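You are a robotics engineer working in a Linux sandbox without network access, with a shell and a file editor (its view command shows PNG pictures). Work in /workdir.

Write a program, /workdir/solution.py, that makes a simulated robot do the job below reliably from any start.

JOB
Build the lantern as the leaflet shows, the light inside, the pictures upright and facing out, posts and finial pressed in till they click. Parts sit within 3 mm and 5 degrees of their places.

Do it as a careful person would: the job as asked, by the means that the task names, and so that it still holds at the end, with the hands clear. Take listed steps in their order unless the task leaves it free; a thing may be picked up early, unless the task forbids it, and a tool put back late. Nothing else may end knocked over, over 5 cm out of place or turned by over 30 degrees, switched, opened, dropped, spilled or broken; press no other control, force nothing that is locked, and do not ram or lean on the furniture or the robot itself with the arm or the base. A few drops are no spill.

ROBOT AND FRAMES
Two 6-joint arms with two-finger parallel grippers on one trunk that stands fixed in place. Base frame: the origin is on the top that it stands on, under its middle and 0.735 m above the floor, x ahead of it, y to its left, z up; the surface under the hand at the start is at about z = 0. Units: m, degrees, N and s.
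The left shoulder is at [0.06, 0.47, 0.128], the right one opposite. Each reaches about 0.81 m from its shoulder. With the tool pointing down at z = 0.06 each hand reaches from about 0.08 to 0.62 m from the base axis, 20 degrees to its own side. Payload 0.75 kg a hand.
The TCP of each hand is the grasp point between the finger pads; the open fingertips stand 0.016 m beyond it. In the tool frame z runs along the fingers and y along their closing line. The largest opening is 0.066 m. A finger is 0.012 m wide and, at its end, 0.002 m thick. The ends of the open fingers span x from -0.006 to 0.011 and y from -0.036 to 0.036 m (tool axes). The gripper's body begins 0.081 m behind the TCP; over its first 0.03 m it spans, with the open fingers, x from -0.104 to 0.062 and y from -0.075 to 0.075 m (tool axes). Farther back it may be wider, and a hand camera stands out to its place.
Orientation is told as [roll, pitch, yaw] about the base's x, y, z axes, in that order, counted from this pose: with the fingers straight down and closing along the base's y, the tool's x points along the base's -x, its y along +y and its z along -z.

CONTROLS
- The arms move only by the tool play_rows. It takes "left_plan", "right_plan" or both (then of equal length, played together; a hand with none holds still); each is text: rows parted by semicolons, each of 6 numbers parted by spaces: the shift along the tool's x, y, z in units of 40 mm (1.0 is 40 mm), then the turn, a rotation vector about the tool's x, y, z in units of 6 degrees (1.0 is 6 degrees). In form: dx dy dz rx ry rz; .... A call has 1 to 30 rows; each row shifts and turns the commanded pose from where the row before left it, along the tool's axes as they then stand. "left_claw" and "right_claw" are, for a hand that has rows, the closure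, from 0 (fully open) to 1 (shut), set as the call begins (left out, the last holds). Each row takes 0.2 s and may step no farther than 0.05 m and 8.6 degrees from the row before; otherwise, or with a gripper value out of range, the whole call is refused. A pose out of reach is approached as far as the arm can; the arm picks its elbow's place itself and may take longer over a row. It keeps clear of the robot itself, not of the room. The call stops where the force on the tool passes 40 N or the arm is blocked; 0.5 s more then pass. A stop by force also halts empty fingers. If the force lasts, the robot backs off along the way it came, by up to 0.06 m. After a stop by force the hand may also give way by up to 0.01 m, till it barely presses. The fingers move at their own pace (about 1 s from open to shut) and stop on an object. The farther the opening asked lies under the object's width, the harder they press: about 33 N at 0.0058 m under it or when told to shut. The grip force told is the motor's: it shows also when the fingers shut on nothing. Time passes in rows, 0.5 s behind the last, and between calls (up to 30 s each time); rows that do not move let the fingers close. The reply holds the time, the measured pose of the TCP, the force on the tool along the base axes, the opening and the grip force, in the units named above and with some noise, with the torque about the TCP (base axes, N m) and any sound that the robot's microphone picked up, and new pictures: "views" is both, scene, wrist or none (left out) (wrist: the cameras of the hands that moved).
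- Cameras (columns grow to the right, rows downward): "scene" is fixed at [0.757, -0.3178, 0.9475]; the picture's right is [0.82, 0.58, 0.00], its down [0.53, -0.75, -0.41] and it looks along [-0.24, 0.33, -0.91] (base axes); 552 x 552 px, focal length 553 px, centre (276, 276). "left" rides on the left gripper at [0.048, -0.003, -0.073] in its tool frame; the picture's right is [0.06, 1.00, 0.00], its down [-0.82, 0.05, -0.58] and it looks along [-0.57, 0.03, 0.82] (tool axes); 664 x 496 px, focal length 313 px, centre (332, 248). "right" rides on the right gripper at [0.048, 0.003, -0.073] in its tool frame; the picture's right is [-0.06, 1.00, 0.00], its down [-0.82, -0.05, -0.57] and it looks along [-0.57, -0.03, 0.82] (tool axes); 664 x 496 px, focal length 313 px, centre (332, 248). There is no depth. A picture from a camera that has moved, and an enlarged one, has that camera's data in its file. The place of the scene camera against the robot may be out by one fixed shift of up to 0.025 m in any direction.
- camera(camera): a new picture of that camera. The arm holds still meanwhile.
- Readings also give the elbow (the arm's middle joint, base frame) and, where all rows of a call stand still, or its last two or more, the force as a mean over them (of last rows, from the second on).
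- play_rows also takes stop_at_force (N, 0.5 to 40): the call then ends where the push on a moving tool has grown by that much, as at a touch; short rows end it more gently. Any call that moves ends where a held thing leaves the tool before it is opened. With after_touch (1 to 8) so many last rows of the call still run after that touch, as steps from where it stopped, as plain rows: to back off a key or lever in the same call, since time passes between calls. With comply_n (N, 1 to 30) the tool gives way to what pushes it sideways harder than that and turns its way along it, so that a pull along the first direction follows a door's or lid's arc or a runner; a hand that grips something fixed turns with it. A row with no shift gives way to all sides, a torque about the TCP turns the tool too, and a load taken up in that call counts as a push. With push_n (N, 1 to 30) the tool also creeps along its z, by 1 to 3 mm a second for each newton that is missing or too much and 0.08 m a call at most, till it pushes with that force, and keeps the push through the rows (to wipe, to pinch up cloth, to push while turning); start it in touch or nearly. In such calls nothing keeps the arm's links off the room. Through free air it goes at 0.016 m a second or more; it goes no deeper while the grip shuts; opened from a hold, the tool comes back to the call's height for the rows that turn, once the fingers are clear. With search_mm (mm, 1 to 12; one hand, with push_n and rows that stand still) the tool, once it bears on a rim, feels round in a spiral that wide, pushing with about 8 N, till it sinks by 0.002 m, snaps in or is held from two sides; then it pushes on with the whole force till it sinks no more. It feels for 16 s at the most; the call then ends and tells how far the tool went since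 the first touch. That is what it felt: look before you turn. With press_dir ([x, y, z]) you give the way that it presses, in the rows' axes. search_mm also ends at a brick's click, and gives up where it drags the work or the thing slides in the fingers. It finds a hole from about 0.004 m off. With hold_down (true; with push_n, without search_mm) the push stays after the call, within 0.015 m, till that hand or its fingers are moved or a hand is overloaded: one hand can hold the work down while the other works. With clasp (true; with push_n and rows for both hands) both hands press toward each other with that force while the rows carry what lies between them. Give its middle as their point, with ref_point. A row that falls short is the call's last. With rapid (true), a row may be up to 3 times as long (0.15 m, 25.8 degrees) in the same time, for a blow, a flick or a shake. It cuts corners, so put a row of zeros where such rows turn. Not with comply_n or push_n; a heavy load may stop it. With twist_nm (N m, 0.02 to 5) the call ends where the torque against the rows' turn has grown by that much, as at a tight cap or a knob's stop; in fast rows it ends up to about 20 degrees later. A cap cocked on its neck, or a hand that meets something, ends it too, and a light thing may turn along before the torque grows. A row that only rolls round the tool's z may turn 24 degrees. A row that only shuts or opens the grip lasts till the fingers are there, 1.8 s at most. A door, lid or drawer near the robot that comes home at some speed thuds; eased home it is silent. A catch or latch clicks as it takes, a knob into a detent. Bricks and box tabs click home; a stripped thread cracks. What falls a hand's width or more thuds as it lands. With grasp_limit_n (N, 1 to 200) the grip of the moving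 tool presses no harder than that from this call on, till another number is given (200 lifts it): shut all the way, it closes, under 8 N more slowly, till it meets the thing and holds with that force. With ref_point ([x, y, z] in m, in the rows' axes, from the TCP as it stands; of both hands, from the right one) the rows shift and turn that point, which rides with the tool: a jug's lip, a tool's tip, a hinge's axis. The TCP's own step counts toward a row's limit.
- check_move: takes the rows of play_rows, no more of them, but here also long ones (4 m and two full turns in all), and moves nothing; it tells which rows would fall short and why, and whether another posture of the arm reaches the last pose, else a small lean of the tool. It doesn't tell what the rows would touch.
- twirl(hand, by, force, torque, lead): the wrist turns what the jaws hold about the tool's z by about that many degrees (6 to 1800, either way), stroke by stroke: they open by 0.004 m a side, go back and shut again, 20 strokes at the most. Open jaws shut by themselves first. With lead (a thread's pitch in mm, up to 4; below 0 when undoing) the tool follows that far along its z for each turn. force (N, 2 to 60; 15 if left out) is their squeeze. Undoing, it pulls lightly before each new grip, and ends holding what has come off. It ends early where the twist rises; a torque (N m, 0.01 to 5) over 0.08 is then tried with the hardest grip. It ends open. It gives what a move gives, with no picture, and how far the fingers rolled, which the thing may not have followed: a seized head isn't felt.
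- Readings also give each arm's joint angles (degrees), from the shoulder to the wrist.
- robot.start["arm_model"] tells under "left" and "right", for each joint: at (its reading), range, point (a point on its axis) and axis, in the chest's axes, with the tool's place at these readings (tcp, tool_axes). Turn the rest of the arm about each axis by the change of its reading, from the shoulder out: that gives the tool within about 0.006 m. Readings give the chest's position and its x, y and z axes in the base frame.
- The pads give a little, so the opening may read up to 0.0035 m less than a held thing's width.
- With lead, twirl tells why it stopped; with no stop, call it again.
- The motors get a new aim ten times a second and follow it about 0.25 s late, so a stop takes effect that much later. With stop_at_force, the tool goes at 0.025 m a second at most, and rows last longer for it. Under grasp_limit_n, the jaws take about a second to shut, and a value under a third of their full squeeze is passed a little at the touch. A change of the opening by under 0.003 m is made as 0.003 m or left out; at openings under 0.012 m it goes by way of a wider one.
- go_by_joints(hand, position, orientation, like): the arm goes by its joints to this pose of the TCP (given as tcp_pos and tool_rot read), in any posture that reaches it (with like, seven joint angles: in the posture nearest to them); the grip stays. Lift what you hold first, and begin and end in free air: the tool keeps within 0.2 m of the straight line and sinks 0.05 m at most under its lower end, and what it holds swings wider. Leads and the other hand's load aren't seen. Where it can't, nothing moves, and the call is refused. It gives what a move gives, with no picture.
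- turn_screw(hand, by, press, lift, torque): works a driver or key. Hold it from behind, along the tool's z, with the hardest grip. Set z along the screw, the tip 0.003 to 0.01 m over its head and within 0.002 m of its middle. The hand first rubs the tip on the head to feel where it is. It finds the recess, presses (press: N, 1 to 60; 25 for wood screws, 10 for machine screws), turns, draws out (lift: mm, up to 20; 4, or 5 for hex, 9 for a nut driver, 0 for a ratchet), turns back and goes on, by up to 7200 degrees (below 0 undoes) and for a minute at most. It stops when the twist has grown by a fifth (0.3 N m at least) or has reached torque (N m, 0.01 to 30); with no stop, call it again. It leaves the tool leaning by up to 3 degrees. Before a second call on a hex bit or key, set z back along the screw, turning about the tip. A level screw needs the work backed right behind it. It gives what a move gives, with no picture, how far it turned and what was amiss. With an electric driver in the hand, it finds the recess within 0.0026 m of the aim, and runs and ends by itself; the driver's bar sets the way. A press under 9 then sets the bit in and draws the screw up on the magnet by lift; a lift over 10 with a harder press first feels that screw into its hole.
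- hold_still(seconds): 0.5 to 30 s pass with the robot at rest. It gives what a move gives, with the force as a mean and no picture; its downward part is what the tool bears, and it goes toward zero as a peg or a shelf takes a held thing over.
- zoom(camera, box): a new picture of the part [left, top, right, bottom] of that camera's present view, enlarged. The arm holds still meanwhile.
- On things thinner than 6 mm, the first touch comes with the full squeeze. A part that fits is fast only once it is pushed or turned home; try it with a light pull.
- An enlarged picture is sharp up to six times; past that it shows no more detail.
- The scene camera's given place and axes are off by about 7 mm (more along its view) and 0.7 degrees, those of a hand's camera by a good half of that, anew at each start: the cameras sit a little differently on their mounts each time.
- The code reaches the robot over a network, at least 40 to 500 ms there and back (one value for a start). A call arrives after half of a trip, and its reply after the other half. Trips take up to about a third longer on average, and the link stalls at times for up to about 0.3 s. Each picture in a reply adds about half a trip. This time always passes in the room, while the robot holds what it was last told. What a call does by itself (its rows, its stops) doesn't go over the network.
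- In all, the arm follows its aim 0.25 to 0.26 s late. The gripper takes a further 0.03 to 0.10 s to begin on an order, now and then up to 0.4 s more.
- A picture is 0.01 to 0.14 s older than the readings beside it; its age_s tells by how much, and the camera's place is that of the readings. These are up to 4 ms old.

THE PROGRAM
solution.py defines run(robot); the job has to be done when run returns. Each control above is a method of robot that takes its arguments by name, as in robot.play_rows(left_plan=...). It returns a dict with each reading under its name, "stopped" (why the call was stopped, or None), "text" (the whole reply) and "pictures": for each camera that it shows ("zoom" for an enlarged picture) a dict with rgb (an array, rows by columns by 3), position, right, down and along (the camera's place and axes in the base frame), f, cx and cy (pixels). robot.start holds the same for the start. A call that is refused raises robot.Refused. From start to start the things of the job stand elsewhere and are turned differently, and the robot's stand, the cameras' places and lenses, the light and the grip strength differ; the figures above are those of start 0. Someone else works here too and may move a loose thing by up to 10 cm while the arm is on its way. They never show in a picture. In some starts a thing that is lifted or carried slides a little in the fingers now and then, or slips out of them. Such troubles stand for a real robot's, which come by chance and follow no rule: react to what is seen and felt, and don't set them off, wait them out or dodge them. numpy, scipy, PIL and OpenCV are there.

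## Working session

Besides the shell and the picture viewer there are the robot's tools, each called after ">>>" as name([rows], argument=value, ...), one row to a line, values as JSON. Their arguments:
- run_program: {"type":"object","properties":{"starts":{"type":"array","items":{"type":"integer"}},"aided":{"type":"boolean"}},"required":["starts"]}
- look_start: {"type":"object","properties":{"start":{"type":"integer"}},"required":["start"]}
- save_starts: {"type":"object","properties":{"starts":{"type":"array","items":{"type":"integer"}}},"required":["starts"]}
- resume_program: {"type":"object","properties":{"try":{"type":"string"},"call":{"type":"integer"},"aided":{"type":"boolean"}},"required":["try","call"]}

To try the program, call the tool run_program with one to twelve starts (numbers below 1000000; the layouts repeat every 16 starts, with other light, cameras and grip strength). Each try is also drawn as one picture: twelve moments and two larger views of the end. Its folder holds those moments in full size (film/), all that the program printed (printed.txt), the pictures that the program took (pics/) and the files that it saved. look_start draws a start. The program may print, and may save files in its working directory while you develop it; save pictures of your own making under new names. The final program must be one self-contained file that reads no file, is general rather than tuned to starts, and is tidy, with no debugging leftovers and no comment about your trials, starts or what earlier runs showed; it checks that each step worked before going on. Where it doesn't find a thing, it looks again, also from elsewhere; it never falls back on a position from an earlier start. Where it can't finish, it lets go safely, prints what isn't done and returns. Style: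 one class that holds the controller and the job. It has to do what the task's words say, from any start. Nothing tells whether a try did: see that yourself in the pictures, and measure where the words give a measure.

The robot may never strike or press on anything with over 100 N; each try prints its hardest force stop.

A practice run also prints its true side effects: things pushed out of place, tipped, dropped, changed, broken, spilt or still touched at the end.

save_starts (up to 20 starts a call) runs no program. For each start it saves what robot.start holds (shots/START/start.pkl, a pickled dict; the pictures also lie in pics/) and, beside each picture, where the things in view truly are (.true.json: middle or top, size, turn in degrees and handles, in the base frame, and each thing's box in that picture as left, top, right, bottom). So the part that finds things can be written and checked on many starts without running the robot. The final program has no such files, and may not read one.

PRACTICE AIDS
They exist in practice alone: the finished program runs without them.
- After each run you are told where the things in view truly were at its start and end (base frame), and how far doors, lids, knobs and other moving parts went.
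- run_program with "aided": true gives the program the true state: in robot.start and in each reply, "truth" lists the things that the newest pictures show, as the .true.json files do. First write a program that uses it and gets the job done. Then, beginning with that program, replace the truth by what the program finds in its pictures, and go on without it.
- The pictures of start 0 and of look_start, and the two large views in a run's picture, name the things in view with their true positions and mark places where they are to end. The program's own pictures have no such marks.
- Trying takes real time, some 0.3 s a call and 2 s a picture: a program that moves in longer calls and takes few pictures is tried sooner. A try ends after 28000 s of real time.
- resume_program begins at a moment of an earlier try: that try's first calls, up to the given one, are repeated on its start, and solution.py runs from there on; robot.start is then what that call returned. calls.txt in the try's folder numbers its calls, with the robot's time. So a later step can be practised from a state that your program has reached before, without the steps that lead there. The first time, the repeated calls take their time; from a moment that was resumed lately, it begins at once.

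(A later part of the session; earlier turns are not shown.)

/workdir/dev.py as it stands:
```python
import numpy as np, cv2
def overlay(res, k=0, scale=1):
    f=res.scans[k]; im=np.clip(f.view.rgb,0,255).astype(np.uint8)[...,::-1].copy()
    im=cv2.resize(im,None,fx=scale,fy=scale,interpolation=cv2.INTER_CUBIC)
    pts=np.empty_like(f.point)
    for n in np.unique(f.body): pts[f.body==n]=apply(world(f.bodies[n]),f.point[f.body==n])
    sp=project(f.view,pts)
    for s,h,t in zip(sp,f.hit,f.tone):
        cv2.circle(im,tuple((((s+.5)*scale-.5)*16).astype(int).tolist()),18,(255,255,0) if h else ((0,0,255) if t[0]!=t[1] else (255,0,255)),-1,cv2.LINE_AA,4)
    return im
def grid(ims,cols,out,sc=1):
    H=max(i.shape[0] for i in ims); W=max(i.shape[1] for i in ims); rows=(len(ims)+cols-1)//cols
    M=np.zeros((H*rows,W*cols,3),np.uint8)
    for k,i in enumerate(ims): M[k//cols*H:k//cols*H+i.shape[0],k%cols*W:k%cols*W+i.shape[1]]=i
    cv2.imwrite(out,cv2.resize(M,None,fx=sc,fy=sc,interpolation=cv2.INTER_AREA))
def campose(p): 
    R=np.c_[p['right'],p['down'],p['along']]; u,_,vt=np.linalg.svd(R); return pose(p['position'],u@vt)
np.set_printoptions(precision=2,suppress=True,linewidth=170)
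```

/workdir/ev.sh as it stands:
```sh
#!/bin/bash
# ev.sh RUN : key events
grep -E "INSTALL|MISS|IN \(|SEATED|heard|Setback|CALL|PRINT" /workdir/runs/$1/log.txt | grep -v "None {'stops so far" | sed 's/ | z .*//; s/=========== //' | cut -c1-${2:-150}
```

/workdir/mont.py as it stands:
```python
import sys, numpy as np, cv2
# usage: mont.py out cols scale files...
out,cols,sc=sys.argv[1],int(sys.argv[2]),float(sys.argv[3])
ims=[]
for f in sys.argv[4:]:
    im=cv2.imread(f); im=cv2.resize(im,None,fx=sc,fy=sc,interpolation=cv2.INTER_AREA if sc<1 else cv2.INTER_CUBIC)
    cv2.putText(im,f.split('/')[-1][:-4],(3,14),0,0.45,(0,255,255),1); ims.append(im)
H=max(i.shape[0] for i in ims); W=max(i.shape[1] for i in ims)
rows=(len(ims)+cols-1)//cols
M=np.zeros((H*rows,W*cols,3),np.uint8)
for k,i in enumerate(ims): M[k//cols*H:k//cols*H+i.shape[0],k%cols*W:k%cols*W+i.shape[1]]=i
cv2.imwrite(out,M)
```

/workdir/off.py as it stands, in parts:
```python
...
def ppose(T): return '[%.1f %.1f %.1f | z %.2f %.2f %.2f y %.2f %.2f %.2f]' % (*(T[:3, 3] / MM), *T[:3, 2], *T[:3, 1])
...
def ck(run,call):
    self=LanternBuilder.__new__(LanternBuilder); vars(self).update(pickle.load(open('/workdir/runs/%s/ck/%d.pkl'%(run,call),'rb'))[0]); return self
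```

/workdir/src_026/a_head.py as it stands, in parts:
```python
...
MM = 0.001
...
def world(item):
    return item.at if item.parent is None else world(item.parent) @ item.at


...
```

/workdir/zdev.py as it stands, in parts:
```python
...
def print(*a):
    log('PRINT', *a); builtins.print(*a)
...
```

View /workdir/v/a.jpg

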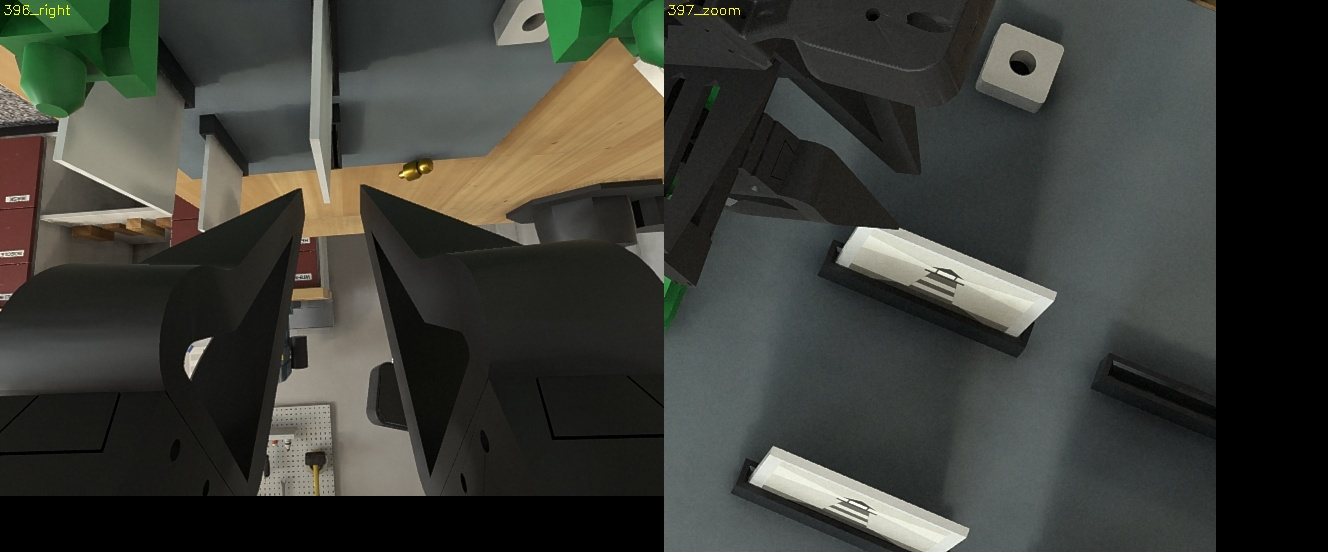

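```bash
cd /workdir && ./ev.sh 026_start36 110 | sed -n '1,62p'; for s in 27 30; do ./ev.sh 026_start$s 110 | grep -B6 "caught"; done;  ./ev.sh 026_start34 110 | grep -B7 "caught"
```

```text
[39 t51] INSTALL puck [-0.0 -0.0 -10.0
[63 t101]    MISS (0.6 1.0 -0.2 | 0.6 -0.2 -0.3)
[67 t106]    MISS (-0.1 -0.2 -0.2 | 0.2 -0.1 0.1)
[73 t114]    IN (0.5 -1.0 5.1 | -2.7 -2.0 -0.3)
[78 t120]    IN (0.3 -1.6 0.1 | -3.4 -2.0 -0.3)
[84 t125]    SEATED (-0.3 -0.6 -0.2 | 0.2 0.1 0.0)
[90 t125] INSTALL post [38.0 38.0 0.0
[113 t183]    MISS (0.7 1.6 1.0 | 0.4 -0.2 0.5)
[117 t188]    MISS (0.2 0.5 0.4 | -0.1 0.2 0.0)
[123 t198]    IN (-0.2 0.3 6.1 | 0.4 -0.1 -0.1)
[128 t203]    IN (-0.1 0.3 6.5 | 0.7 -0.1 -0.6)
[128 t203] PRINT Setback: the post caught on the rim.
[133 t215] INSTALL post [38.0 38.0 0.0
[144 t229]    MISS (0.6 0.8 1.4 | 0.3 -0.2 -0.1)
[148 t233]    MISS (0.5 -0.3 -0.2 | 0.1 -0.2 0.1)
[154 t242]    IN (-0.4 1.9 6.9 | -0.6 0.3 -0.3)
[154 t242] PRINT Setback: the post caught on the rim.
[159 t251] INSTALL post [38.0 38.0 0.0
[170 t265]    MISS (-0.6 0.5 -2.5 | -0.1 -0.3 0.6)
[174 t269]    MISS (2.3 1.7 1.2 | 0.3 0.1 -0.2)
[178 t274]    MISS (-0.1 -0.6 -0.1 | -0.5 -0.0 -0.0)
[184 t282]    IN (-0.3 1.4 5.3 | -0.8 0.2 0.0)
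[189 t287]    IN (-0.5 0.5 5.5 | -1.2 0.2 -0.1)
[189 t287] PRINT Setback: the post caught on the rim.
[194 t296] INSTALL post [38.0 38.0 0.0
[205 t311]    MISS (0.1 0.5 -2.4 | 0.0 -0.2 -0.1)
[209 t315]    MISS (-0.6 -0.6 -0.2 | -0.0 0.1 0.1)
[215 t324]    IN (-0.2 0.9 11.0 | 0.0 -0.1 -0.1)
[215 t324] PRINT Setback: the post caught on the rim.
[220 t334] INSTALL post [38.0 38.0 0.0
[231 t348]    MISS (-1.1 0.1 -0.8 | 0.0 -0.1 0.4)
[235 t353]    MISS (0.5 1.6 0.6 | -0.2 -0.3 -0.1)
[239 t358]    MISS (0.7 0.3 -1.3 | -0.3 -0.1 0.0)
[245 t366]    IN (-0.2 0.8 6.0 | -1.0 -0.0 0.2)
[250 t372]    IN (0.2 1.1 10.1 | -0.8 0.0 0.2)
[250 t372] PRINT Setback: the post caught on the rim.
[255 t382] INSTALL post [38.0 38.0 0.0
[266 t397]    MISS (0.2 1.5 -0.3 | 0.1 -0.2 0.1)
[270 t402]    MISS (-0.6 -0.2 -1.4 | -0.2 0.1 0.1)
[276 t411]    IN (-0.0 0.7 5.8 | -0.6 -0.3 -0.4)
[281 t416]    IN (0.3 0.4 5.5 | -0.9 -0.1 -0.5)
[281 t416] PRINT Setback: the post caught on the rim.
[286 t425] INSTALL post [38.0 38.0 0.0
[297 t440]    MISS (-0.5 0.9 -1.2 | -0.0 0.0 0.0)
[301 t445]    MISS (-1.0 -0.3 -0.9 | 0.1 0.4 -0.0)
[305 t450]    MISS (-1.2 0.9 -0.7 | 0.1 0.1 0.1)
[309 t454]    MISS (1.2 0.1 1.9 | 0.1 -0.3 -0.1)
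[315 t464]    IN (0.3 -0.2 6.6 | 0.4 -0.2 -0.7)
[320 t470]    IN (0.7 -0.1 6.3 | 0.4 -0.4 -0.7)
[320 t470] PRINT Setback: the post caught on the rim.
[325 t480] INSTALL post [38.0 38.0 0.0
[336 t496]    MISS (-0.8 -1.1 -6.5 | 0.1 0.9 1.2)
[340 t501]    MISS (1.4 0.7 1.0 | 0.4 0.1 0.3)
[344 t506]    MISS (0.9 1.1 -0.4 | 0.1 0.3 -0.1)
[348 t510]    MISS (-0.1 0.2 -3.4 | -0.1 0.3 -0.1)
[354 t519]    IN (-0.5 -0.1 3.5 | 0.5 -0.0 0.3)
[359 t524]    IN (-0.4 -0.2 1.2 | 0.7 0.6 0.4)
[360 t528] CALL play_rows None {'heard': 'snap'} []
[367 t535]    SEATED (-0.1 -0.4 -0.1 | 0.3 -0.2 0.7)
[370 t535] INSTALL post [38.0 -38.0 0.0
[395 t587]    MISS (1.0 2.0 1.0 | -0.1 -0.0 0.0)
[399 t591]    MISS (0.4 -0.2 -0.6 | -0.1 -0.1 -0.1)
[294 t448] INSTALL post [-38.0 -38.0 0.0
[316 t490]    MISS (-1.2 1.1 -0.9 | -0.1 0.2 -0.0)
[320 t495]    MISS (-1.0 -0.1 -0.9 | 0.2 0.3 -0.1)
[324 t499]    MISS (-0.1 2.2 -2.7 | 0.3 0.0 0.2)
[328 t504]    MISS (-0.8 1.0 -1.4 | 0.0 0.2 0.0)
[334 t512]    IN (2.9 0.5 9.1 | -0.1 -0.3 0.5)
[334 t512] PRINT Setback: the post caught on the rim.
[130 t239]    IN (-0.4 0.1 1.0 | 0.3 0.1 0.0)
[135 t250] CALL play_rows None {'heard': 'snap'} []
[142 t256]    SEATED (-0.1 -0.1 -0.1 | 0.1 -0.0 0.1)
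[145 t256] INSTALL post [-38.0 38.0 0.0
[168 t306]    MISS (0.0 -0.4 -0.8 | -0.2 0.4 -0.2)
[174 t316]    IN (3.4 0.3 9.0 | -0.3 -1.0 0.5)
[174 t316] PRINT Setback: the post caught on the rim.
[446 t584]    MISS (0.2 -0.1 -0.9 | -0.1 -0.1 -0.1)
[450 t590]    IN (0.4 -0.0 71.1 | -2.3 0.3 0.3)
[458 t599]    SEATED (0.1 -0.1 0.1 | -0.0 -0.2 0.1)
[464 t599] INSTALL roof [0.0 0.0 80.0
[489 t644]    MISS (1.1 0.5 -1.3 | 0.2 -0.2 -0.1)
[493 t648]    MISS (-0.1 0.7 -1.4 | -0.0 0.0 0.2)
[499 t655]    IN (-2.3 -1.3 7.1 | 0.3 0.1 4.9)
[499 t655] PRINT Setback: the roof caught on the rim.
```

```bash
cd /workdir && awk '{n=substr($1,2)+0} n<=128' runs/026_start36/log.txt | grep -E "measure|base moved|scene moved" | cut -c1-175 | head -50
```

```text
[10 t12] measure #1 scene:0.98/396 lantern 0.99/81
[10 t12]      scene moved (-11.3 -3.4 3.8 | 0.1 -0.6 -0.2) sd (1.1 2.3 1.1 | 0.1 0.1 0.1)
[10 t12]      base moved (-0.7 -0.2 0.0 | -0.0 -0.0 0.2) sd (0.2 0.2 0.0 | 0.0 0.0 0.2) sup 0.99/81 [506.7 -24.7 29.0 | z -0.00 0.00 1.00 y -0.00 1.00 -0.00]
[11 t12] measure #2 scene:0.98/362 lantern 0.98/59
[11 t12]      scene moved (-1.3 -1.0 0.6 | 0.1 -0.1 0.1) sd (0.8 2.0 0.8 | 0.1 0.0 0.0)
[11 t12]      base moved (0.1 -0.1 -0.0 | -0.0 -0.0 0.0) sd (0.2 0.1 0.0 | 0.0 0.0 0.2) sup 0.98/59 [506.7 -24.9 29.0 | z -0.00 0.00 1.00 y -0.00 1.00 -0.00]
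[12 t12] measure #3 scene:0.91/360 lantern 0.00/0
[12 t12]      scene moved (-0.2 -1.5 -0.3 | 0.1 -0.0 -0.0) sd (0.7 1.5 0.7 | 0.1 0.0 0.0)
[13 t12] measure #4 scene:0.94/381 lantern 0.00/0
[21 t28] measure #9 left:0.88/317 lantern 0.93/79
[21 t28]      base moved (-0.3 0.1 -0.0 | -0.0 -0.0 -0.1) sd (0.2 0.3 0.1 | 0.0 0.0 0.3) sup 0.93/79 [506.4 -24.8 29.0 | z -0.00 0.00 1.00 y -0.00 1.00 -0.00]
[23 t33] measure #10 right:0.88/289 lantern 0.97/72
[23 t33]      base moved (0.6 0.0 0.0 | 0.0 -0.0 0.3) sd (0.2 0.3 0.1 | 0.0 0.0 0.2) sup 0.97/72 [507.0 -24.8 29.0 | z -0.00 0.00 1.00 y -0.01 1.00 -0.00]
[32 t44] measure #12 right:0.84/390 lantern 1.00/7
[32 t44]      base moved (-0.0 -0.0 -0.0 | -0.0 0.0 -0.0) sd (0.4 0.4 0.1 | 0.0 0.0 0.4) sup 1.00/7 [471.2 -19.6 29.0 | z -0.00 0.00 1.00 y -0.01 1.00 -0.00]
[37 t51] measure #14 right:0.90/445 lantern 0.95/54
[37 t51]      base moved (-0.2 0.1 -0.0 | 0.0 -0.0 -0.0) sd (0.3 0.3 0.1 | 0.0 0.0 0.4) sup 0.95/54 [471.0 -19.5 29.0 | z -0.00 -0.00 1.00 y -0.01 1.00 0.00]
[43 t74] measure #16 right:0.82/247 scene:0.98/182 lantern 0.96/69
[43 t74]      base moved (-0.1 0.4 -0.0 | 0.0 -0.0 -0.3) sd (0.2 0.3 0.1 | 0.0 0.0 0.2) sup 0.96/69 [471.0 -19.1 29.0 | z -0.00 -0.00 1.00 y -0.00 1.00 0.00]
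[46 t77] measure #17 right:0.93/214 scene:0.97/175 lantern 1.00/47
[46 t77]      base moved (0.2 0.2 -0.0 | -0.0 -0.0 -0.2) sd (0.2 0.3 0.1 | 0.0 0.0 0.2) sup 1.00/47 [471.2 -18.9 29.0 | z -0.00 -0.00 1.00 y 0.00 1.00 0.00]
[52 t84] measure #18 right:0.91/196 scene:0.96/175 lantern 0.96/51
[52 t84]      base moved (-0.1 -0.0 0.0 | -0.0 -0.0 -0.1) sd (0.3 0.3 0.1 | 0.1 0.0 0.2) sup 0.96/51 [471.0 -18.9 29.0 | z -0.00 -0.00 1.00 y 0.00 1.00 0.00]
[55 t92] measure #19 left:0.80/298 lantern 0.90/36
[55 t92]      base moved (-0.1 -0.4 0.0 | 0.0 -0.0 -0.0) sd (0.3 0.3 0.1 | 0.1 0.1 0.3) sup 0.90/36 [470.9 -19.3 29.0 | z -0.00 -0.00 1.00 y 0.00 1.00 0.00]
[59 t97] measure #20 left:0.86/512 right:0.87/337 scene:0.90/322 lantern 0.98/368
[59 t97]      base moved (-0.1 -0.0 0.1 | -0.0 -0.0 0.4) sd (0.1 0.1 0.1 | 0.0 0.0 0.1) sup 0.98/368 [470.8 -19.3 29.1 | z -0.00 0.00 1.00 y -0.00 1.00 -0.00]
[63 t101] measure #21 left:0.83/534 right:0.84/334 scene:0.93/315 lantern 0.99/380
[63 t101]      base moved (-0.0 0.0 0.0 | -0.0 -0.0 -0.0) sd (0.1 0.1 0.1 | 0.0 0.0 0.1) sup 0.99/380 [470.8 -19.3 29.1 | z -0.00 0.00 1.00 y -0.00 1.00 -0.00]
[67 t106] measure #22 left:0.82/511 right:0.85/332 scene:0.93/318 lantern 0.98/385
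[67 t106]      base moved (-0.0 0.0 0.0 | -0.0 -0.0 -0.0) sd (0.1 0.1 0.1 | 0.0 0.0 0.1) sup 0.98/385 [470.8 -19.3 29.1 | z -0.00 0.00 1.00 y -0.00 1.00 -0.00]
[73 t114] measure #23 left:0.76/507 right:0.88/332 scene:0.93/295 lantern 0.96/425
[73 t114]      base moved (1.1 1.2 0.0 | -0.0 -0.1 0.0) sd (0.1 0.1 0.1 | 0.1 0.1 0.1) sup 0.96/425 [471.9 -18.1 29.1 | z -0.00 0.00 1.00 y -0.00 1.00 -0.00]
[78 t120] measure #24 left:0.74/487 right:0.91/310 scene:0.91/313 lantern 0.95/439
[78 t120]      base moved (-0.3 -0.5 0.0 | 0.0 -0.0 0.1) sd (0.1 0.1 0.1 | 0.0 0.1 0.1) sup 0.95/439 [471.6 -18.6 29.1 | z -0.00 0.00 1.00 y -0.00 1.00 -0.00]
[84 t125] measure #25 left:0.82/594 right:0.86/389 scene:0.93/348 lantern 0.93/674
[84 t125]      base moved (-0.1 -0.0 0.0 | -0.0 -0.0 0.1) sd (0.1 0.1 0.1 | 0.0 0.1 0.1) sup 0.93/518 [471.5 -18.6 29.2 | z -0.00 0.00 1.00 y -0.01 1.00 -0.00]
[95 t158] measure #26 right:0.91/333 scene:0.85/367 lantern 0.93/242
[95 t158]      base moved (0.6 -0.2 -0.0 | 0.0 -0.0 -0.1) sd (0.1 0.1 0.1 | 0.0 0.1 0.1) sup 0.92/206 [472.0 -18.8 29.1 | z -0.01 0.00 1.00 y -0.00 1.00 -0.00]
[98 t161] measure #27 right:0.89/382 scene:0.84/335 lantern 0.93/249
[98 t161]      base moved (0.2 -0.0 -0.0 | 0.0 -0.0 -0.0) sd (0.1 0.1 0.1 | 0.0 0.1 0.1) sup 0.92/213 [472.2 -18.8 29.1 | z -0.01 0.00 1.00 y -0.00 1.00 -0.00]
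[105 t170] measure #28 right:0.89/355 scene:0.87/410 lantern 0.94/287
[105 t170]      base moved (-0.1 0.1 -0.0 | -0.0 -0.0 -0.1) sd (0.1 0.1 0.1 | 0.0 0.1 0.1) sup 0.94/247 [472.1 -18.8 29.1 | z -0.01 0.00 1.00 y -0.00 1.00 -0.00]
[109 t177] measure #29 left:0.79/615 right:0.83/304 scene:0.95/239 lantern 0.94/233
[109 t177]      base moved (-0.7 0.1 0.0 | -0.0 0.0 0.2) sd (0.1 0.1 0.1 | 0.0 0.1 0.1) sup 0.95/187 [471.4 -18.7 29.1 | z -0.01 0.00 1.00 y -0.00 1.00 -0.00]
[113 t183] measure #30 left:0.77/635 right:0.81/318 scene:0.95/256 lantern 0.94/245
[113 t183]      base moved (0.0 -0.1 0.0 | -0.0 0.0 -0.1) sd (0.1 0.1 0.1 | 0.0 0.1 0.1) sup 0.94/205 [471.4 -18.8 29.1 | z -0.01 0.00 1.00 y -0.00 1.00 -0.00]
[117 t188] measure #31 left:0.77/632 right:0.80/308 scene:0.95/264 lantern 0.94/234
[117 t188]      base moved (0.0 0.1 0.0 | -0.0 0.0 0.0) sd (0.1 0.1 0.1 | 0.0 0.1 0.1) sup 0.96/196 [471.4 -18.8 29.1 | z -0.01 0.00 1.00 y -0.00 1.00 -0.00]
[123 t198] measure #32 left:0.76/615 right:0.77/311 scene:0.95/271 lantern 0.95/237
```

```bash
cd /workdir && python3 mont.py v/a.jpg 2 1 runs/026_start36/ov/031_0* runs/026_start36/ov/031_1*  runs/026_start36/ov/032_0* runs/026_start36/ov/032_1*; python3 - <<'E'
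from off import *
for s in (17,27,29,30,31,32,34,35,36,37,38,39):
    import os
    c=sorted(int(f[:-4]) for f in os.listdir('runs/026_start%d/ck'%s))
    self=ck('026_start%d'%s,c[-1])
    print(s,'base',ppose(world(self.base))[-40:],'f',[round(a.camera.wide.f) for a in self.arms],round(self.scene.wide.f),[a.camera.wide.centre for a in self.arms], [ (a.camera.at[:3,3]/MM).round(1) for a in self.arms])
E
```

```text
17 base  | z -0.01 -0.00 1.00 y -0.04 1.00 0.00] f [313, 313] 462 [array([331.5, 247.5]), array([331.5, 247.5])] [array([ 42.7,  -5.8, -65.8]), array([ 46.6,   4.4, -70.7])]
27 base 3 | z -0.00 0.00 1.00 y 0.03 1.00 -0.00] f [313, 313] 652 [array([331.5, 247.5]), array([331.5, 247.5])] [array([ 43.5,  -4.6, -74. ]), array([ 53.3,   4.4, -81. ])]
29 base  | z -0.00 0.00 1.00 y -0.01 1.00 -0.00] f [313, 313] 396 [array([331.5, 247.5]), array([331.5, 247.5])] [array([ 52.7,  -4.2, -74.2]), array([ 50.6,   5.3, -73.4])]
30 base  | z -0.00 0.00 1.00 y -0.00 1.00 -0.00] f [313, 313] 706 [array([331.5, 247.5]), array([331.5, 247.5])] [array([ 46.7,  -6.4, -76.7]), array([ 44.4,  -0. , -65.9])]
31 base  | z -0.00 -0.00 1.00 y -0.05 1.00 0.00] f [313, 313] 538 [array([331.5, 247.5]), array([331.5, 247.5])] [array([ 45.2,  -1.8, -70.2]), array([ 51.9,   2.9, -80.1])]
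32 base  | z -0.01 0.00 1.00 y -0.05 1.00 -0.00] f [313, 313] 616 [array([331.5, 247.5]), array([331.5, 247.5])] [array([ 44.8,  -1.1, -64.9]), array([ 42.4,   5.8, -67.3])]
34 base  | z -0.00 -0.00 1.00 y -0.02 1.00 0.00] f [313, 313] 522 [array([331.5, 247.5]), array([331.5, 247.5])] [array([ 50.8,  -0.8, -68. ]), array([ 48.2,   0. , -74.4])]
35 base 6 | z -0.02 -0.00 1.00 y 0.00 1.00 0.00] f [313, 313] 525 [array([331.5, 247.5]), array([331.5, 247.5])] [array([ 48.2,  -2.2, -74.9]), array([ 50.4,   2.9, -78.1])]
36 base  | z -0.02 -0.00 1.00 y -0.01 1.00 0.00] f [313, 313] 424 [array([331.5, 247.5]), array([331.5, 247.5])] [array([ 49.6,   0.1, -76.9]), array([ 45.6,   7. , -75.7])]
37 base 6 | z -0.00 0.00 1.00 y 0.01 1.00 -0.00] f [313, 313] 401 [array([331.5, 247.5]), array([331.5, 247.5])] [array([ 49.2,  -3.3, -70.6]), array([ 46.7,   0.9, -71.7])]
38 base  | z -0.00 -0.00 1.00 y -0.03 1.00 0.00] f [313, 313] 470 [array([331.5, 247.5]), array([331.5, 247.5])] [array([ 54.8,  -5.4, -78.9]), array([ 41.8,   1.6, -64. ])]
39 base  | z -0.00 0.00 1.00 y -0.03 1.00 -0.00] f [313, 313] 336 [array([331.5, 247.5]), array([331.5, 247.5])] [array([ 48.8,   1.3, -69.4]), array([ 48.4,   3.5, -77. ])]
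```

View /workdir/v/a.jpg

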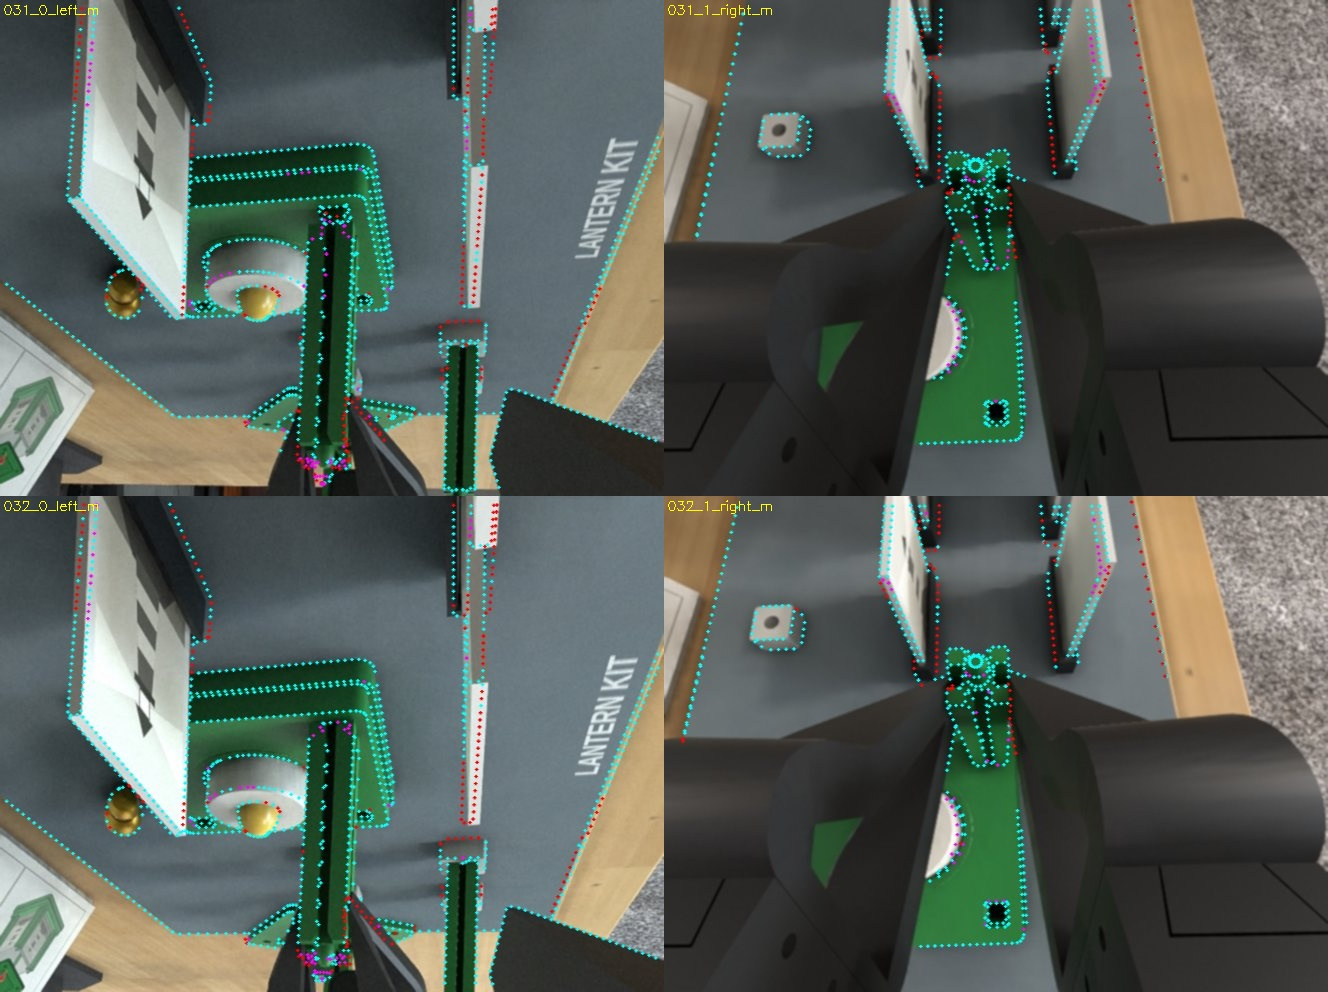

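```bash
cd /workdir && python3 mont.py v/a.jpg 3 0.8 runs/026_start36/ov/001_0* runs/026_start35/ov/002_0*  runs/026_start17/ov/002_0*; python3 - <<'E'
import json,glob
for n in (0,4,3):
  for t in json.load(open(glob.glob('/workdir/shots/%d/pics/*scene.true.json'%n)[0]))['things']:
    if 'panel' in t['name']: print(n,{k:v for k,v in t.items() if k not in('box','name')})
E
```

```text
0 {'centre': [0.557, 0.058, 0.051], 'size': [0.067, 0.003, 0.079], 'yaw': 90.0, 'tilt': 3, 'foot_top_z': [0.011, 0.09]}
0 {'centre': [0.557, 0.16, 0.051], 'size': [0.067, 0.003, 0.079], 'yaw': 90.0, 'tilt': 3, 'foot_top_z': [0.011, 0.09]}
0 {'centre': [0.472, 0.058, 0.051], 'size': [0.067, 0.003, 0.079], 'yaw': 90.0, 'tilt': 3, 'foot_top_z': [0.011, 0.09]}
0 {'centre': [0.472, 0.16, 0.051], 'size': [0.067, 0.003, 0.079], 'yaw': 90.0, 'tilt': 3, 'foot_top_z': [0.011, 0.09]}
4 {'centre': [0.557, 0.108, 0.051], 'size': [0.067, 0.003, 0.079], 'yaw': 90.0, 'tilt': 3, 'foot_top_z': [0.011, 0.09]}
4 {'centre': [0.557, 0.21, 0.051], 'size': [0.067, 0.003, 0.079], 'yaw': 90.0, 'tilt': 3, 'foot_top_z': [0.011, 0.09]}
4 {'centre': [0.472, 0.108, 0.051], 'size': [0.067, 0.003, 0.079], 'yaw': 90.0, 'tilt': 3, 'foot_top_z': [0.011, 0.09]}
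4 {'centre': [0.472, 0.21, 0.051], 'size': [0.067, 0.003, 0.079], 'yaw': 90.0, 'tilt': 3, 'foot_top_z': [0.011, 0.09]}
3 {'centre': [0.557, 0.058, 0.051], 'size': [0.067, 0.003, 0.079], 'yaw': 90.0, 'tilt': 3, 'foot_top_z': [0.011, 0.09]}
3 {'centre': [0.557, 0.16, 0.051], 'size': [0.067, 0.003, 0.079], 'yaw': 90.0, 'tilt': 3, 'foot_top_z': [0.011, 0.09]}
3 {'centre': [0.472, 0.058, 0.051], 'size': [0.067, 0.003, 0.079], 'yaw': 90.0, 'tilt': 3, 'foot_top_z': [0.011, 0.09]}
3 {'centre': [0.472, 0.16, 0.051], 'size': [0.067, 0.003, 0.079], 'yaw': 90.0, 'tilt': 3, 'foot_top_z': [0.011, 0.09]}
```

View /workdir/v/a.jpg

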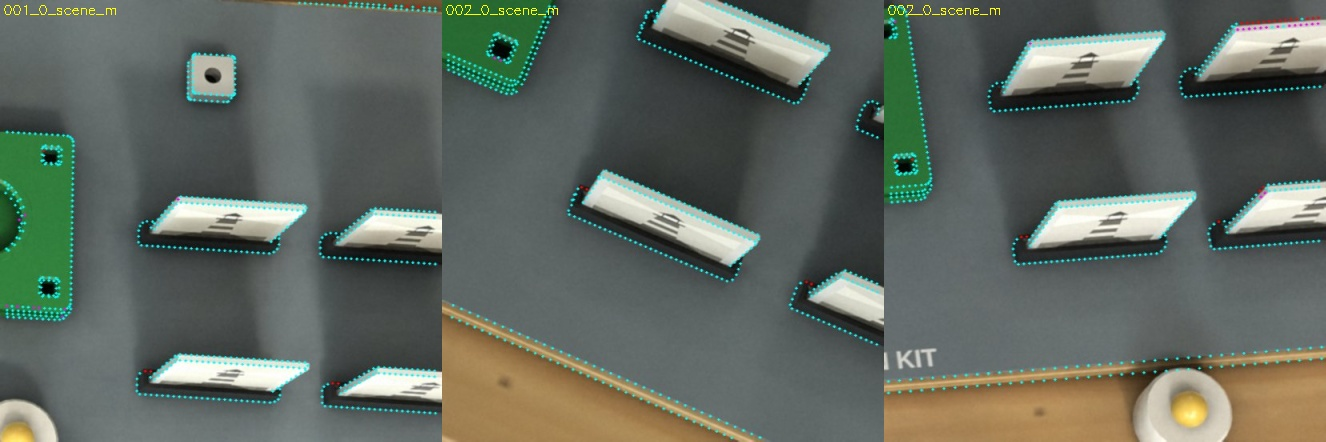

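```bash
cd /workdir && grep -n "panel" src_025/g_sight.py | head -20; for r in 025_start17 025_start24 026_start17 026_start36 026_start38; do echo $r; grep -E "scene moved" runs/$r/log.txt | head -2 | cut -c1-100;  grep -E "panel moved" runs/$r/log.txt | grep -E " (9|10|11|12)\.[0-9] \| z" | awk '{print $2,$5,$6,$7,$9,$10,$11,"  ",$22,$23,$24,$27,$28}' | head -12; done
```

```text
80:        self.panels = [thing("panel", pose(np.r_[at, 0] * MM, about_y(2.8 * DEG)), board) for at in PANEL_RACKS]
81:        self.kit = [board, self.base, *self.posts, *self.panels]
025_start17
[30 t40]      scene moved (8.9 1.2 -4.7 | 0.0 0.5 0.2) sd (1.6 2.4 1.2 | 0.1 0.1 0.1)
[40 t53]      scene moved (-1.0 0.6 0.8 | -0.1 -0.2 0.0) sd (1.5 2.3 1.2 | 0.1 0.1 0.1)
t419] (0.2 0.1 0.3 0.1 -6.9 -0.1)    [469.0 10.8 11.3 -0.07 -0.00
t424] (0.2 -0.2 0.1 -0.2 -0.1 0.0)    [469.1 10.6 11.4 -0.07 -0.00
t426] (0.1 -0.0 -0.0 -0.0 -0.1 0.1)    [469.2 10.6 11.4 -0.07 0.00
t536] (0.8 -0.3 0.1 -0.2 -9.7 -0.0)    [552.6 114.3 11.1 -0.12 0.00
t538] (0.1 -0.1 -0.0 0.2 0.1 -0.0)    [552.8 114.2 11.1 -0.12 -0.00
t628] (0.7 0.3 0.5 0.1 -9.5 -0.1)    [554.5 12.7 11.5 -0.12 -0.00
t632] (0.2 0.0 0.0 0.0 -0.1 -0.1)    [554.6 12.7 11.6 -0.12 -0.00
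t634] (0.1 -0.1 -0.2 0.0 0.1 0.0)    [554.7 12.6 11.4 -0.12 -0.00
t690] (0.6 -0.1 0.4 0.1 -9.6 0.2)    [467.4 112.8 11.4 -0.12 -0.00
t694] (0.0 0.1 -0.1 0.0 -0.0 -0.1)    [467.4 112.9 11.3 -0.12 -0.00
t697] (0.1 -0.0 -0.0 0.1 0.1 0.0)    [467.5 112.9 11.2 -0.12 -0.01
025_start24
[30 t43]      scene moved (9.6 -3.7 -3.6 | 0.2 0.4 0.1) sd (1.8 1.4 1.0 | 0.1 0.1 0.0)
[38 t53]      scene moved (1.5 -0.1 -0.4 | 0.0 0.1 -0.0) sd (1.4 1.0 0.8 | 0.0 0.1 0.0)
t398] (-0.5 -0.0 0.2 0.1 1.2 -0.0)    [548.7 160.3 11.2 0.07 -0.00
t401] (0.1 0.0 0.2 -0.0 -0.0 -0.1)    [548.8 160.3 11.4 0.07 -0.00
t498] (-0.4 -0.1 0.4 -0.0 1.5 0.1)    [466.0 56.2 11.4 0.08 0.00
t501] (0.0 -0.0 -0.0 0.1 -0.0 -0.0)    [466.0 56.2 11.4 0.08 0.00
t556] (-0.6 0.3 0.6 0.1 2.0 -0.0)    [550.8 58.4 11.6 0.08 -0.00
t559] (-0.0 0.1 0.1 -0.0 0.3 -0.4)    [550.8 58.6 11.7 0.09 -0.00
t612] (-0.4 -0.3 0.0 -0.1 2.1 0.0)    [463.8 158.2 11.0 0.09 0.00
t615] (-0.1 -0.1 0.2 0.0 0.1 0.2)    [463.7 158.1 11.2 0.09 0.00
026_start17
[10 t11]      scene moved (-15.3 -3.2 5.4 | 0.1 -0.8 -0.1) sd (1.0 2.0 1.2 | 0.1 0.1 0.1)
[11 t11]      scene moved (-1.1 -0.8 1.6 | 0.0 -0.1 0.0) sd (0.8 1.7 0.9 | 0.1 0.0 0.0)
t11] (-0.1 -0.1 0.0 -0.0 0.7 -0.3)    [475.7 13.0 11.0 0.01 0.00
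t11] (-0.1 0.1 0.0 -0.0 0.4 -0.3)    [560.7 14.7 11.0 0.01 0.00
t11] (0.0 0.0 0.0 0.0 0.8 -0.3)    [474.0 115.3 11.0 0.01 -0.00
t11] (-0.1 0.5 0.0 -0.0 0.6 -0.4)    [558.9 117.2 11.0 0.01 0.00
t512] (-0.7 0.7 0.6 0.4 1.9 0.1)    [553.6 116.0 11.6 0.04 -0.01
t515] (0.1 -0.1 0.1 0.1 0.0 -0.0)    [553.7 115.9 11.7 0.04 -0.01
t608] (-1.4 -0.6 -1.3 1.0 6.9 0.3)    [554.8 12.2 9.7 0.13 -0.01
t695] (-1.5 1.1 -0.1 0.5 3.7 0.3)    [468.0 114.5 11.0 0.08 -0.01
t698] (0.1 0.0 0.1 0.0 0.1 -0.0)    [468.1 114.5 11.0 0.08 -0.01
026_start36
[10 t12]      scene moved (-11.3 -3.4 3.8 | 0.1 -0.6 -0.2) sd (1.1 2.3 1.1 | 0.1 0.1 0.1)
[11 t12]      scene moved (-1.3 -1.0 0.6 | 0.1 -0.1 0.1) sd (0.8 2.0 0.8 | 0.1 0.0 0.0)
t12] (-0.1 -0.1 0.0 -0.0 0.5 -0.2)    [507.2 103.5 11.0 0.01 0.00
t12] (-0.1 0.2 0.0 -0.0 0.1 -0.2)    [592.2 103.8 11.0 0.00 0.00
t12] (0.0 0.1 0.0 0.0 0.5 -0.2)    [507.3 205.9 11.0 0.01 -0.00
t12] (-0.1 0.6 0.0 -0.0 0.3 -0.2)    [592.2 206.3 11.0 0.00 0.00
t895] (4.5 2.7 -1.2 7.9 4.2 0.4)    [476.0 213.7 9.8 0.08 -0.14
t920] (-0.3 -0.5 -0.1 1.2 -0.9 -1.1)    [475.7 213.2 9.6 0.06 -0.16
t924] (-0.0 0.3 -0.2 -0.7 -0.1 -0.0)    [475.6 213.5 9.5 0.06 -0.15
026_start38
[10 t11]      scene moved (0.9 2.0 1.9 | -0.1 0.0 0.0) sd (1.7 2.2 1.4 | 0.1 0.1 0.0)
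[62 t97]      scene moved (0.4 1.1 0.1 | -0.0 0.0 0.1) sd (0.7 0.8 0.5 | 0.0 0.0 0.0)
t11] (0.0 -0.3 -0.0 0.0 2.3 -0.1)    [489.7 160.0 11.0 0.04 -0.00
t11] (-0.0 -0.2 -0.0 0.0 2.3 -0.1)    [574.6 160.1 11.0 0.04 -0.00
t11] (0.0 -0.1 -0.0 0.0 2.3 -0.1)    [489.5 262.3 11.0 0.04 -0.00
t11] (-0.0 -0.1 -0.0 0.0 2.3 -0.1)    [574.5 262.4 11.0 0.04 -0.00
t422] (-0.6 -0.1 0.5 0.2 1.2 -0.3)    [469.2 263.9 11.5 0.06 -0.00
t424] (-0.3 -0.1 0.2 -0.2 0.2 -0.2)    [468.9 263.8 11.7 0.06 -0.00
t486] (-0.3 0.2 0.5 0.1 1.4 0.1)    [469.6 161.9 11.5 0.07 -0.00
t490] (-0.0 -0.0 0.2 -0.1 0.1 -0.1)    [469.6 161.9 11.7 0.07 -0.00
t587] (-0.5 0.5 0.7 0.2 1.9 0.1)    [554.4 162.3 11.7 0.07 -0.00
t590] (0.1 0.0 -0.0 0.1 -0.0 0.0)    [554.5 162.3 11.6 0.07 -0.01
t650] (-0.3 -0.1 0.7 0.1 2.0 0.1)    [554.4 264.0 11.7 0.07 -0.00
t652] (-0.0 -0.0 -0.0 -0.1 0.0 -0.0)    [554.4 264.0 11.7 0.08 0.00
```

```bash
cd /workdir && grep -B3 -E "t(536|628)\].*panel moved" runs/025_start17/log.txt | grep measure; grep -B3 -E "t(608|695)\].*panel moved" runs/026_start17/log.txt | grep measure
```

```text
[391 t536] measure #78 left:0.75/261 scene:0.81/395
[455 t628] measure #91 right:0.80/309 scene:0.88/371
[462 t608] measure #96 right:0.85/288 scene:0.83/374 lantern 0.89/51
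```

```bash
cd /workdir && python3 mont.py v/a.jpg 2 0.9 runs/025_start17/ov/091_0* runs/025_start17/ov/091_1*  runs/026_start17/ov/096_0* runs/026_start17/ov/096_1*
```

```text
(no output)
```

View /workdir/v/a.jpg

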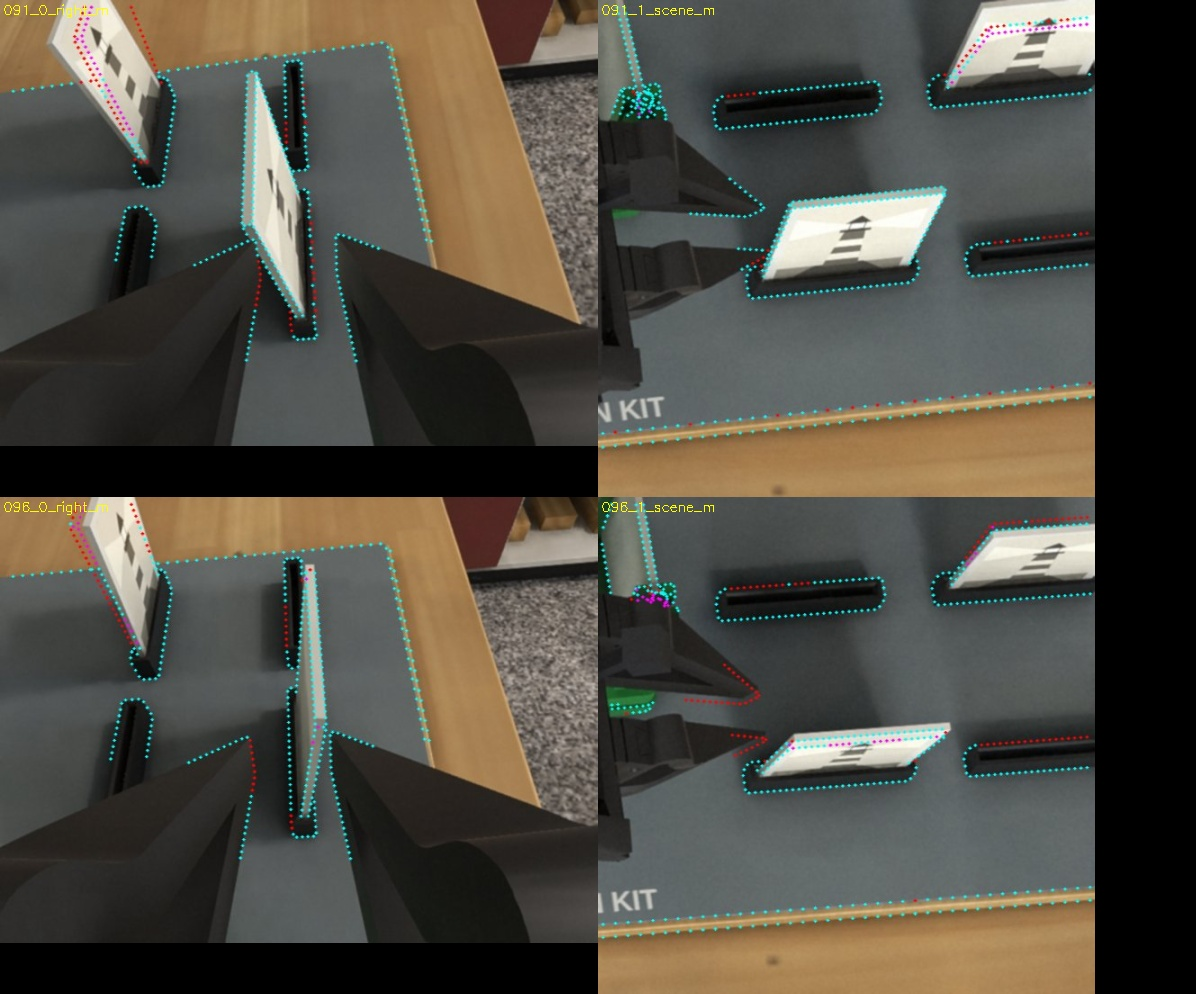

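```bash
cd /workdir && for s in 29 31; do grep -B14 -A12 "no grip brings" runs/026_start$s/log.txt | grep -v "drive\|left moved\|right moved\|base moved\|glance" | cut -c1-190; echo; done; for s in 17 36 38; do grep -A12 "> reach_for .* post" runs/026_start$s/log.txt | grep "post moved" | awk '{print $2,$22,$23,$24,$27,$28}' | tr '\n' ';'; echo; done
```

```text
[558 t855] measure #116 left:0.77/266 scene:0.84/353 lantern 0.96/53
[558 t855]      finial moved (-0.1 -0.2 -0.2 | -0.0 0.1 0.1) sd (0.3 0.3 0.5 | 0.2 0.9 0.7) sup 0.99/42 [513.4 105.7 19.5 | z 0.98 0.22 0.01 y -0.21 0.97 -0.15]
[558 t855] > glide left [518.2 108.6 31.4 | z 0.05 -0.14 -0.99 y 0.21 -0.97 0.15]
[561 t860]   claw left 0.0 -> 16.2 33.2
[561 t860] > glide left [518.0 108.8 65.6 | z 0.04 -0.14 -0.99 y 0.21 -0.97 0.15] step=0.008
[564 t863] measure #117 left:0.79/304 scene:0.85/324 lantern 0.98/72
[564 t863]      finial moved (0.4 -0.0 0.0 | -0.0 -1.0 0.1) sd (0.3 0.2 0.5 | 0.0 1.3 0.7) sup 0.97/38 [514.4 106.7 56.2 | z 0.98 0.21 -0.00 y -0.21 0.97 -0.15]
[564 t863]   plan finial None
[564 t863] PRINT Setback: no grip brings the finial to its place.
[564 t863] > recover
[564 t863] > glide left [518.7 109.4 102.4 | z 0.04 -0.14 -0.99 y 0.20 -0.97 0.15] step=0.008
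[565 t873] > travel right [359.9 -470.0 258.1 | z 0.00 0.00 -1.00 y 0.00 1.00 0.00]
[568 t885] CHECKPOINT finial 568
[568 t885] =========== INSTALL finial [0.0 0.0 118.0 | z 0.00 0.00 1.00 y 0.00 1.00 0.00]
[568 t885]   plan finial left 2.6 
[568 t885] > carry left [0.0 0.0 118.0 | z 0.00 0.00 1.00 y 0.99 -0.13 0.00]
[568 t885] > watch right [465.8 -69.3 155.9] [[467.0 -58.1 184.6 | z -0.11 -0.99 0.01 y -0.99 0.11 -0.01],[467.1 -58.1 160.6 | z -0.11 -0.99 0.01 y -0.99 0.11 -0.01],[471.6 -18.3 160.1 | z -
[568 t885] > travel right [373.0 -74.7 229.4 | z 0.75 0.00 -0.67 y 0.00 1.00 0.00]

[591 t785] measure #122 left:0.97/150 scene:1.00/214 lantern 0.00/0
[591 t785]      finial moved (-0.0 0.0 -0.1 | -0.1 -0.0 0.1) sd (0.2 0.3 0.5 | 0.8 0.4 0.6) sup 1.00/69 [560.5 233.2 19.6 | z 0.42 -0.91 0.02 y 0.90 0.42 -0.06]
[591 t785] > glide left [562.0 228.1 31.6 | z 0.07 0.01 -1.00 y -0.90 -0.42 -0.07]
[592 t787] > glide left [562.0 228.1 31.6 | z 0.07 0.01 -1.00 y -0.90 -0.42 -0.07]
[595 t791]   claw left 0.0 -> 16.6 32.6
[595 t791] > glide left [560.6 227.6 66.7 | z 0.06 0.01 -1.00 y -0.90 -0.42 -0.06] step=0.008
[598 t793] measure #123 left:0.96/178 scene:1.00/206 lantern 0.00/0
[598 t793]      finial moved (1.2 0.0 0.1 | -0.0 -1.2 0.1) sd (0.3 0.2 0.6 | 0.0 1.7 0.6) sup 0.96/68 [558.2 232.4 53.3 | z 0.43 -0.90 -0.00 y 0.90 0.43 -0.06]
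[598 t793]   plan finial None
[598 t793] PRINT Setback: no grip brings the finial to its place.
[598 t793] > recover
[598 t793] > glide left [559.2 228.6 100.7 | z 0.07 0.01 -1.00 y -0.90 -0.42 -0.06] step=0.008
[599 t802] > travel right [360.1 -470.1 258.0 | z 0.00 0.00 -1.00 y 0.00 1.00 0.00]
[602 t814] CHECKPOINT finial 602
[602 t814] =========== INSTALL finial [0.0 0.0 118.0 | z 0.00 0.00 1.00 y 0.00 1.00 0.00]
[602 t814]   plan finial left 3.1 
[602 t814] > carry left [0.0 0.0 118.0 | z 0.00 0.00 1.00 y 0.92 -0.38 0.00]
[602 t814] > watch right [466.4 -76.  156.1] [[469.0 -63.9 183.9 | z -0.22 -0.98 0.02 y -0.98 0.22 -0.00],[469.1 -63.9 159.9 | z -0.22 -0.98 0.02 y -0.98 0.22 -0.00],[477.8 -24.9 159.2 | z -
[602 t814] > travel right [383.2 -101.3 225.8 | z 0.72 0.19 -0.67 y -0.26 0.97 0.00]

t140] [482.8 -241.9 22.8 -0.00 -0.00;t143] [482.9 -241.7 22.7 -0.00 -0.00;t205] [560.4 -240.1 22.3 0.00 -0.00;t207] [560.4 -240.1 22.3 0.00 -0.00;t262] [483.6 -312.0 22.0 0.00 0.00;t265] [483.7 -311.9 22.0 -0.00 0.00;t324] [561.9 -310.1 22.4 0.00 0.00;t326] [562.0 -310.3 22.4 0.00 0.01;
t158] [478.5 -144.5 22.7 -0.00 -0.00;t161] [478.6 -144.5 22.5 -0.00 -0.00;t560] [556.2 -144.3 23.0 -0.01 -0.00;t563] [556.2 -144.3 22.7 -0.00 -0.00;t634] [478.4 -214.6 22.1 -0.01 -0.00;t637] [478.3 -214.6 22.0 -0.01 -0.00;t711] [556.0 -214.6 21.8 0.00 0.00;t714] [556.0 -214.5 21.7 0.00 0.00;
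t144] [477.3 -91.2 22.2 -0.00 -0.00;t147] [477.3 -91.1 22.2 -0.00 -0.00;t195] [477.4 -161.2 21.9 -0.00 -0.00;t198] [477.4 -161.2 21.9 -0.00 -0.00;t283] [555.2 -91.0 22.4 -0.00 -0.00;t355] [555.2 -160.9 22.0 -0.00 0.00;t357] [555.2 -160.9 21.9 -0.00 0.00;
```

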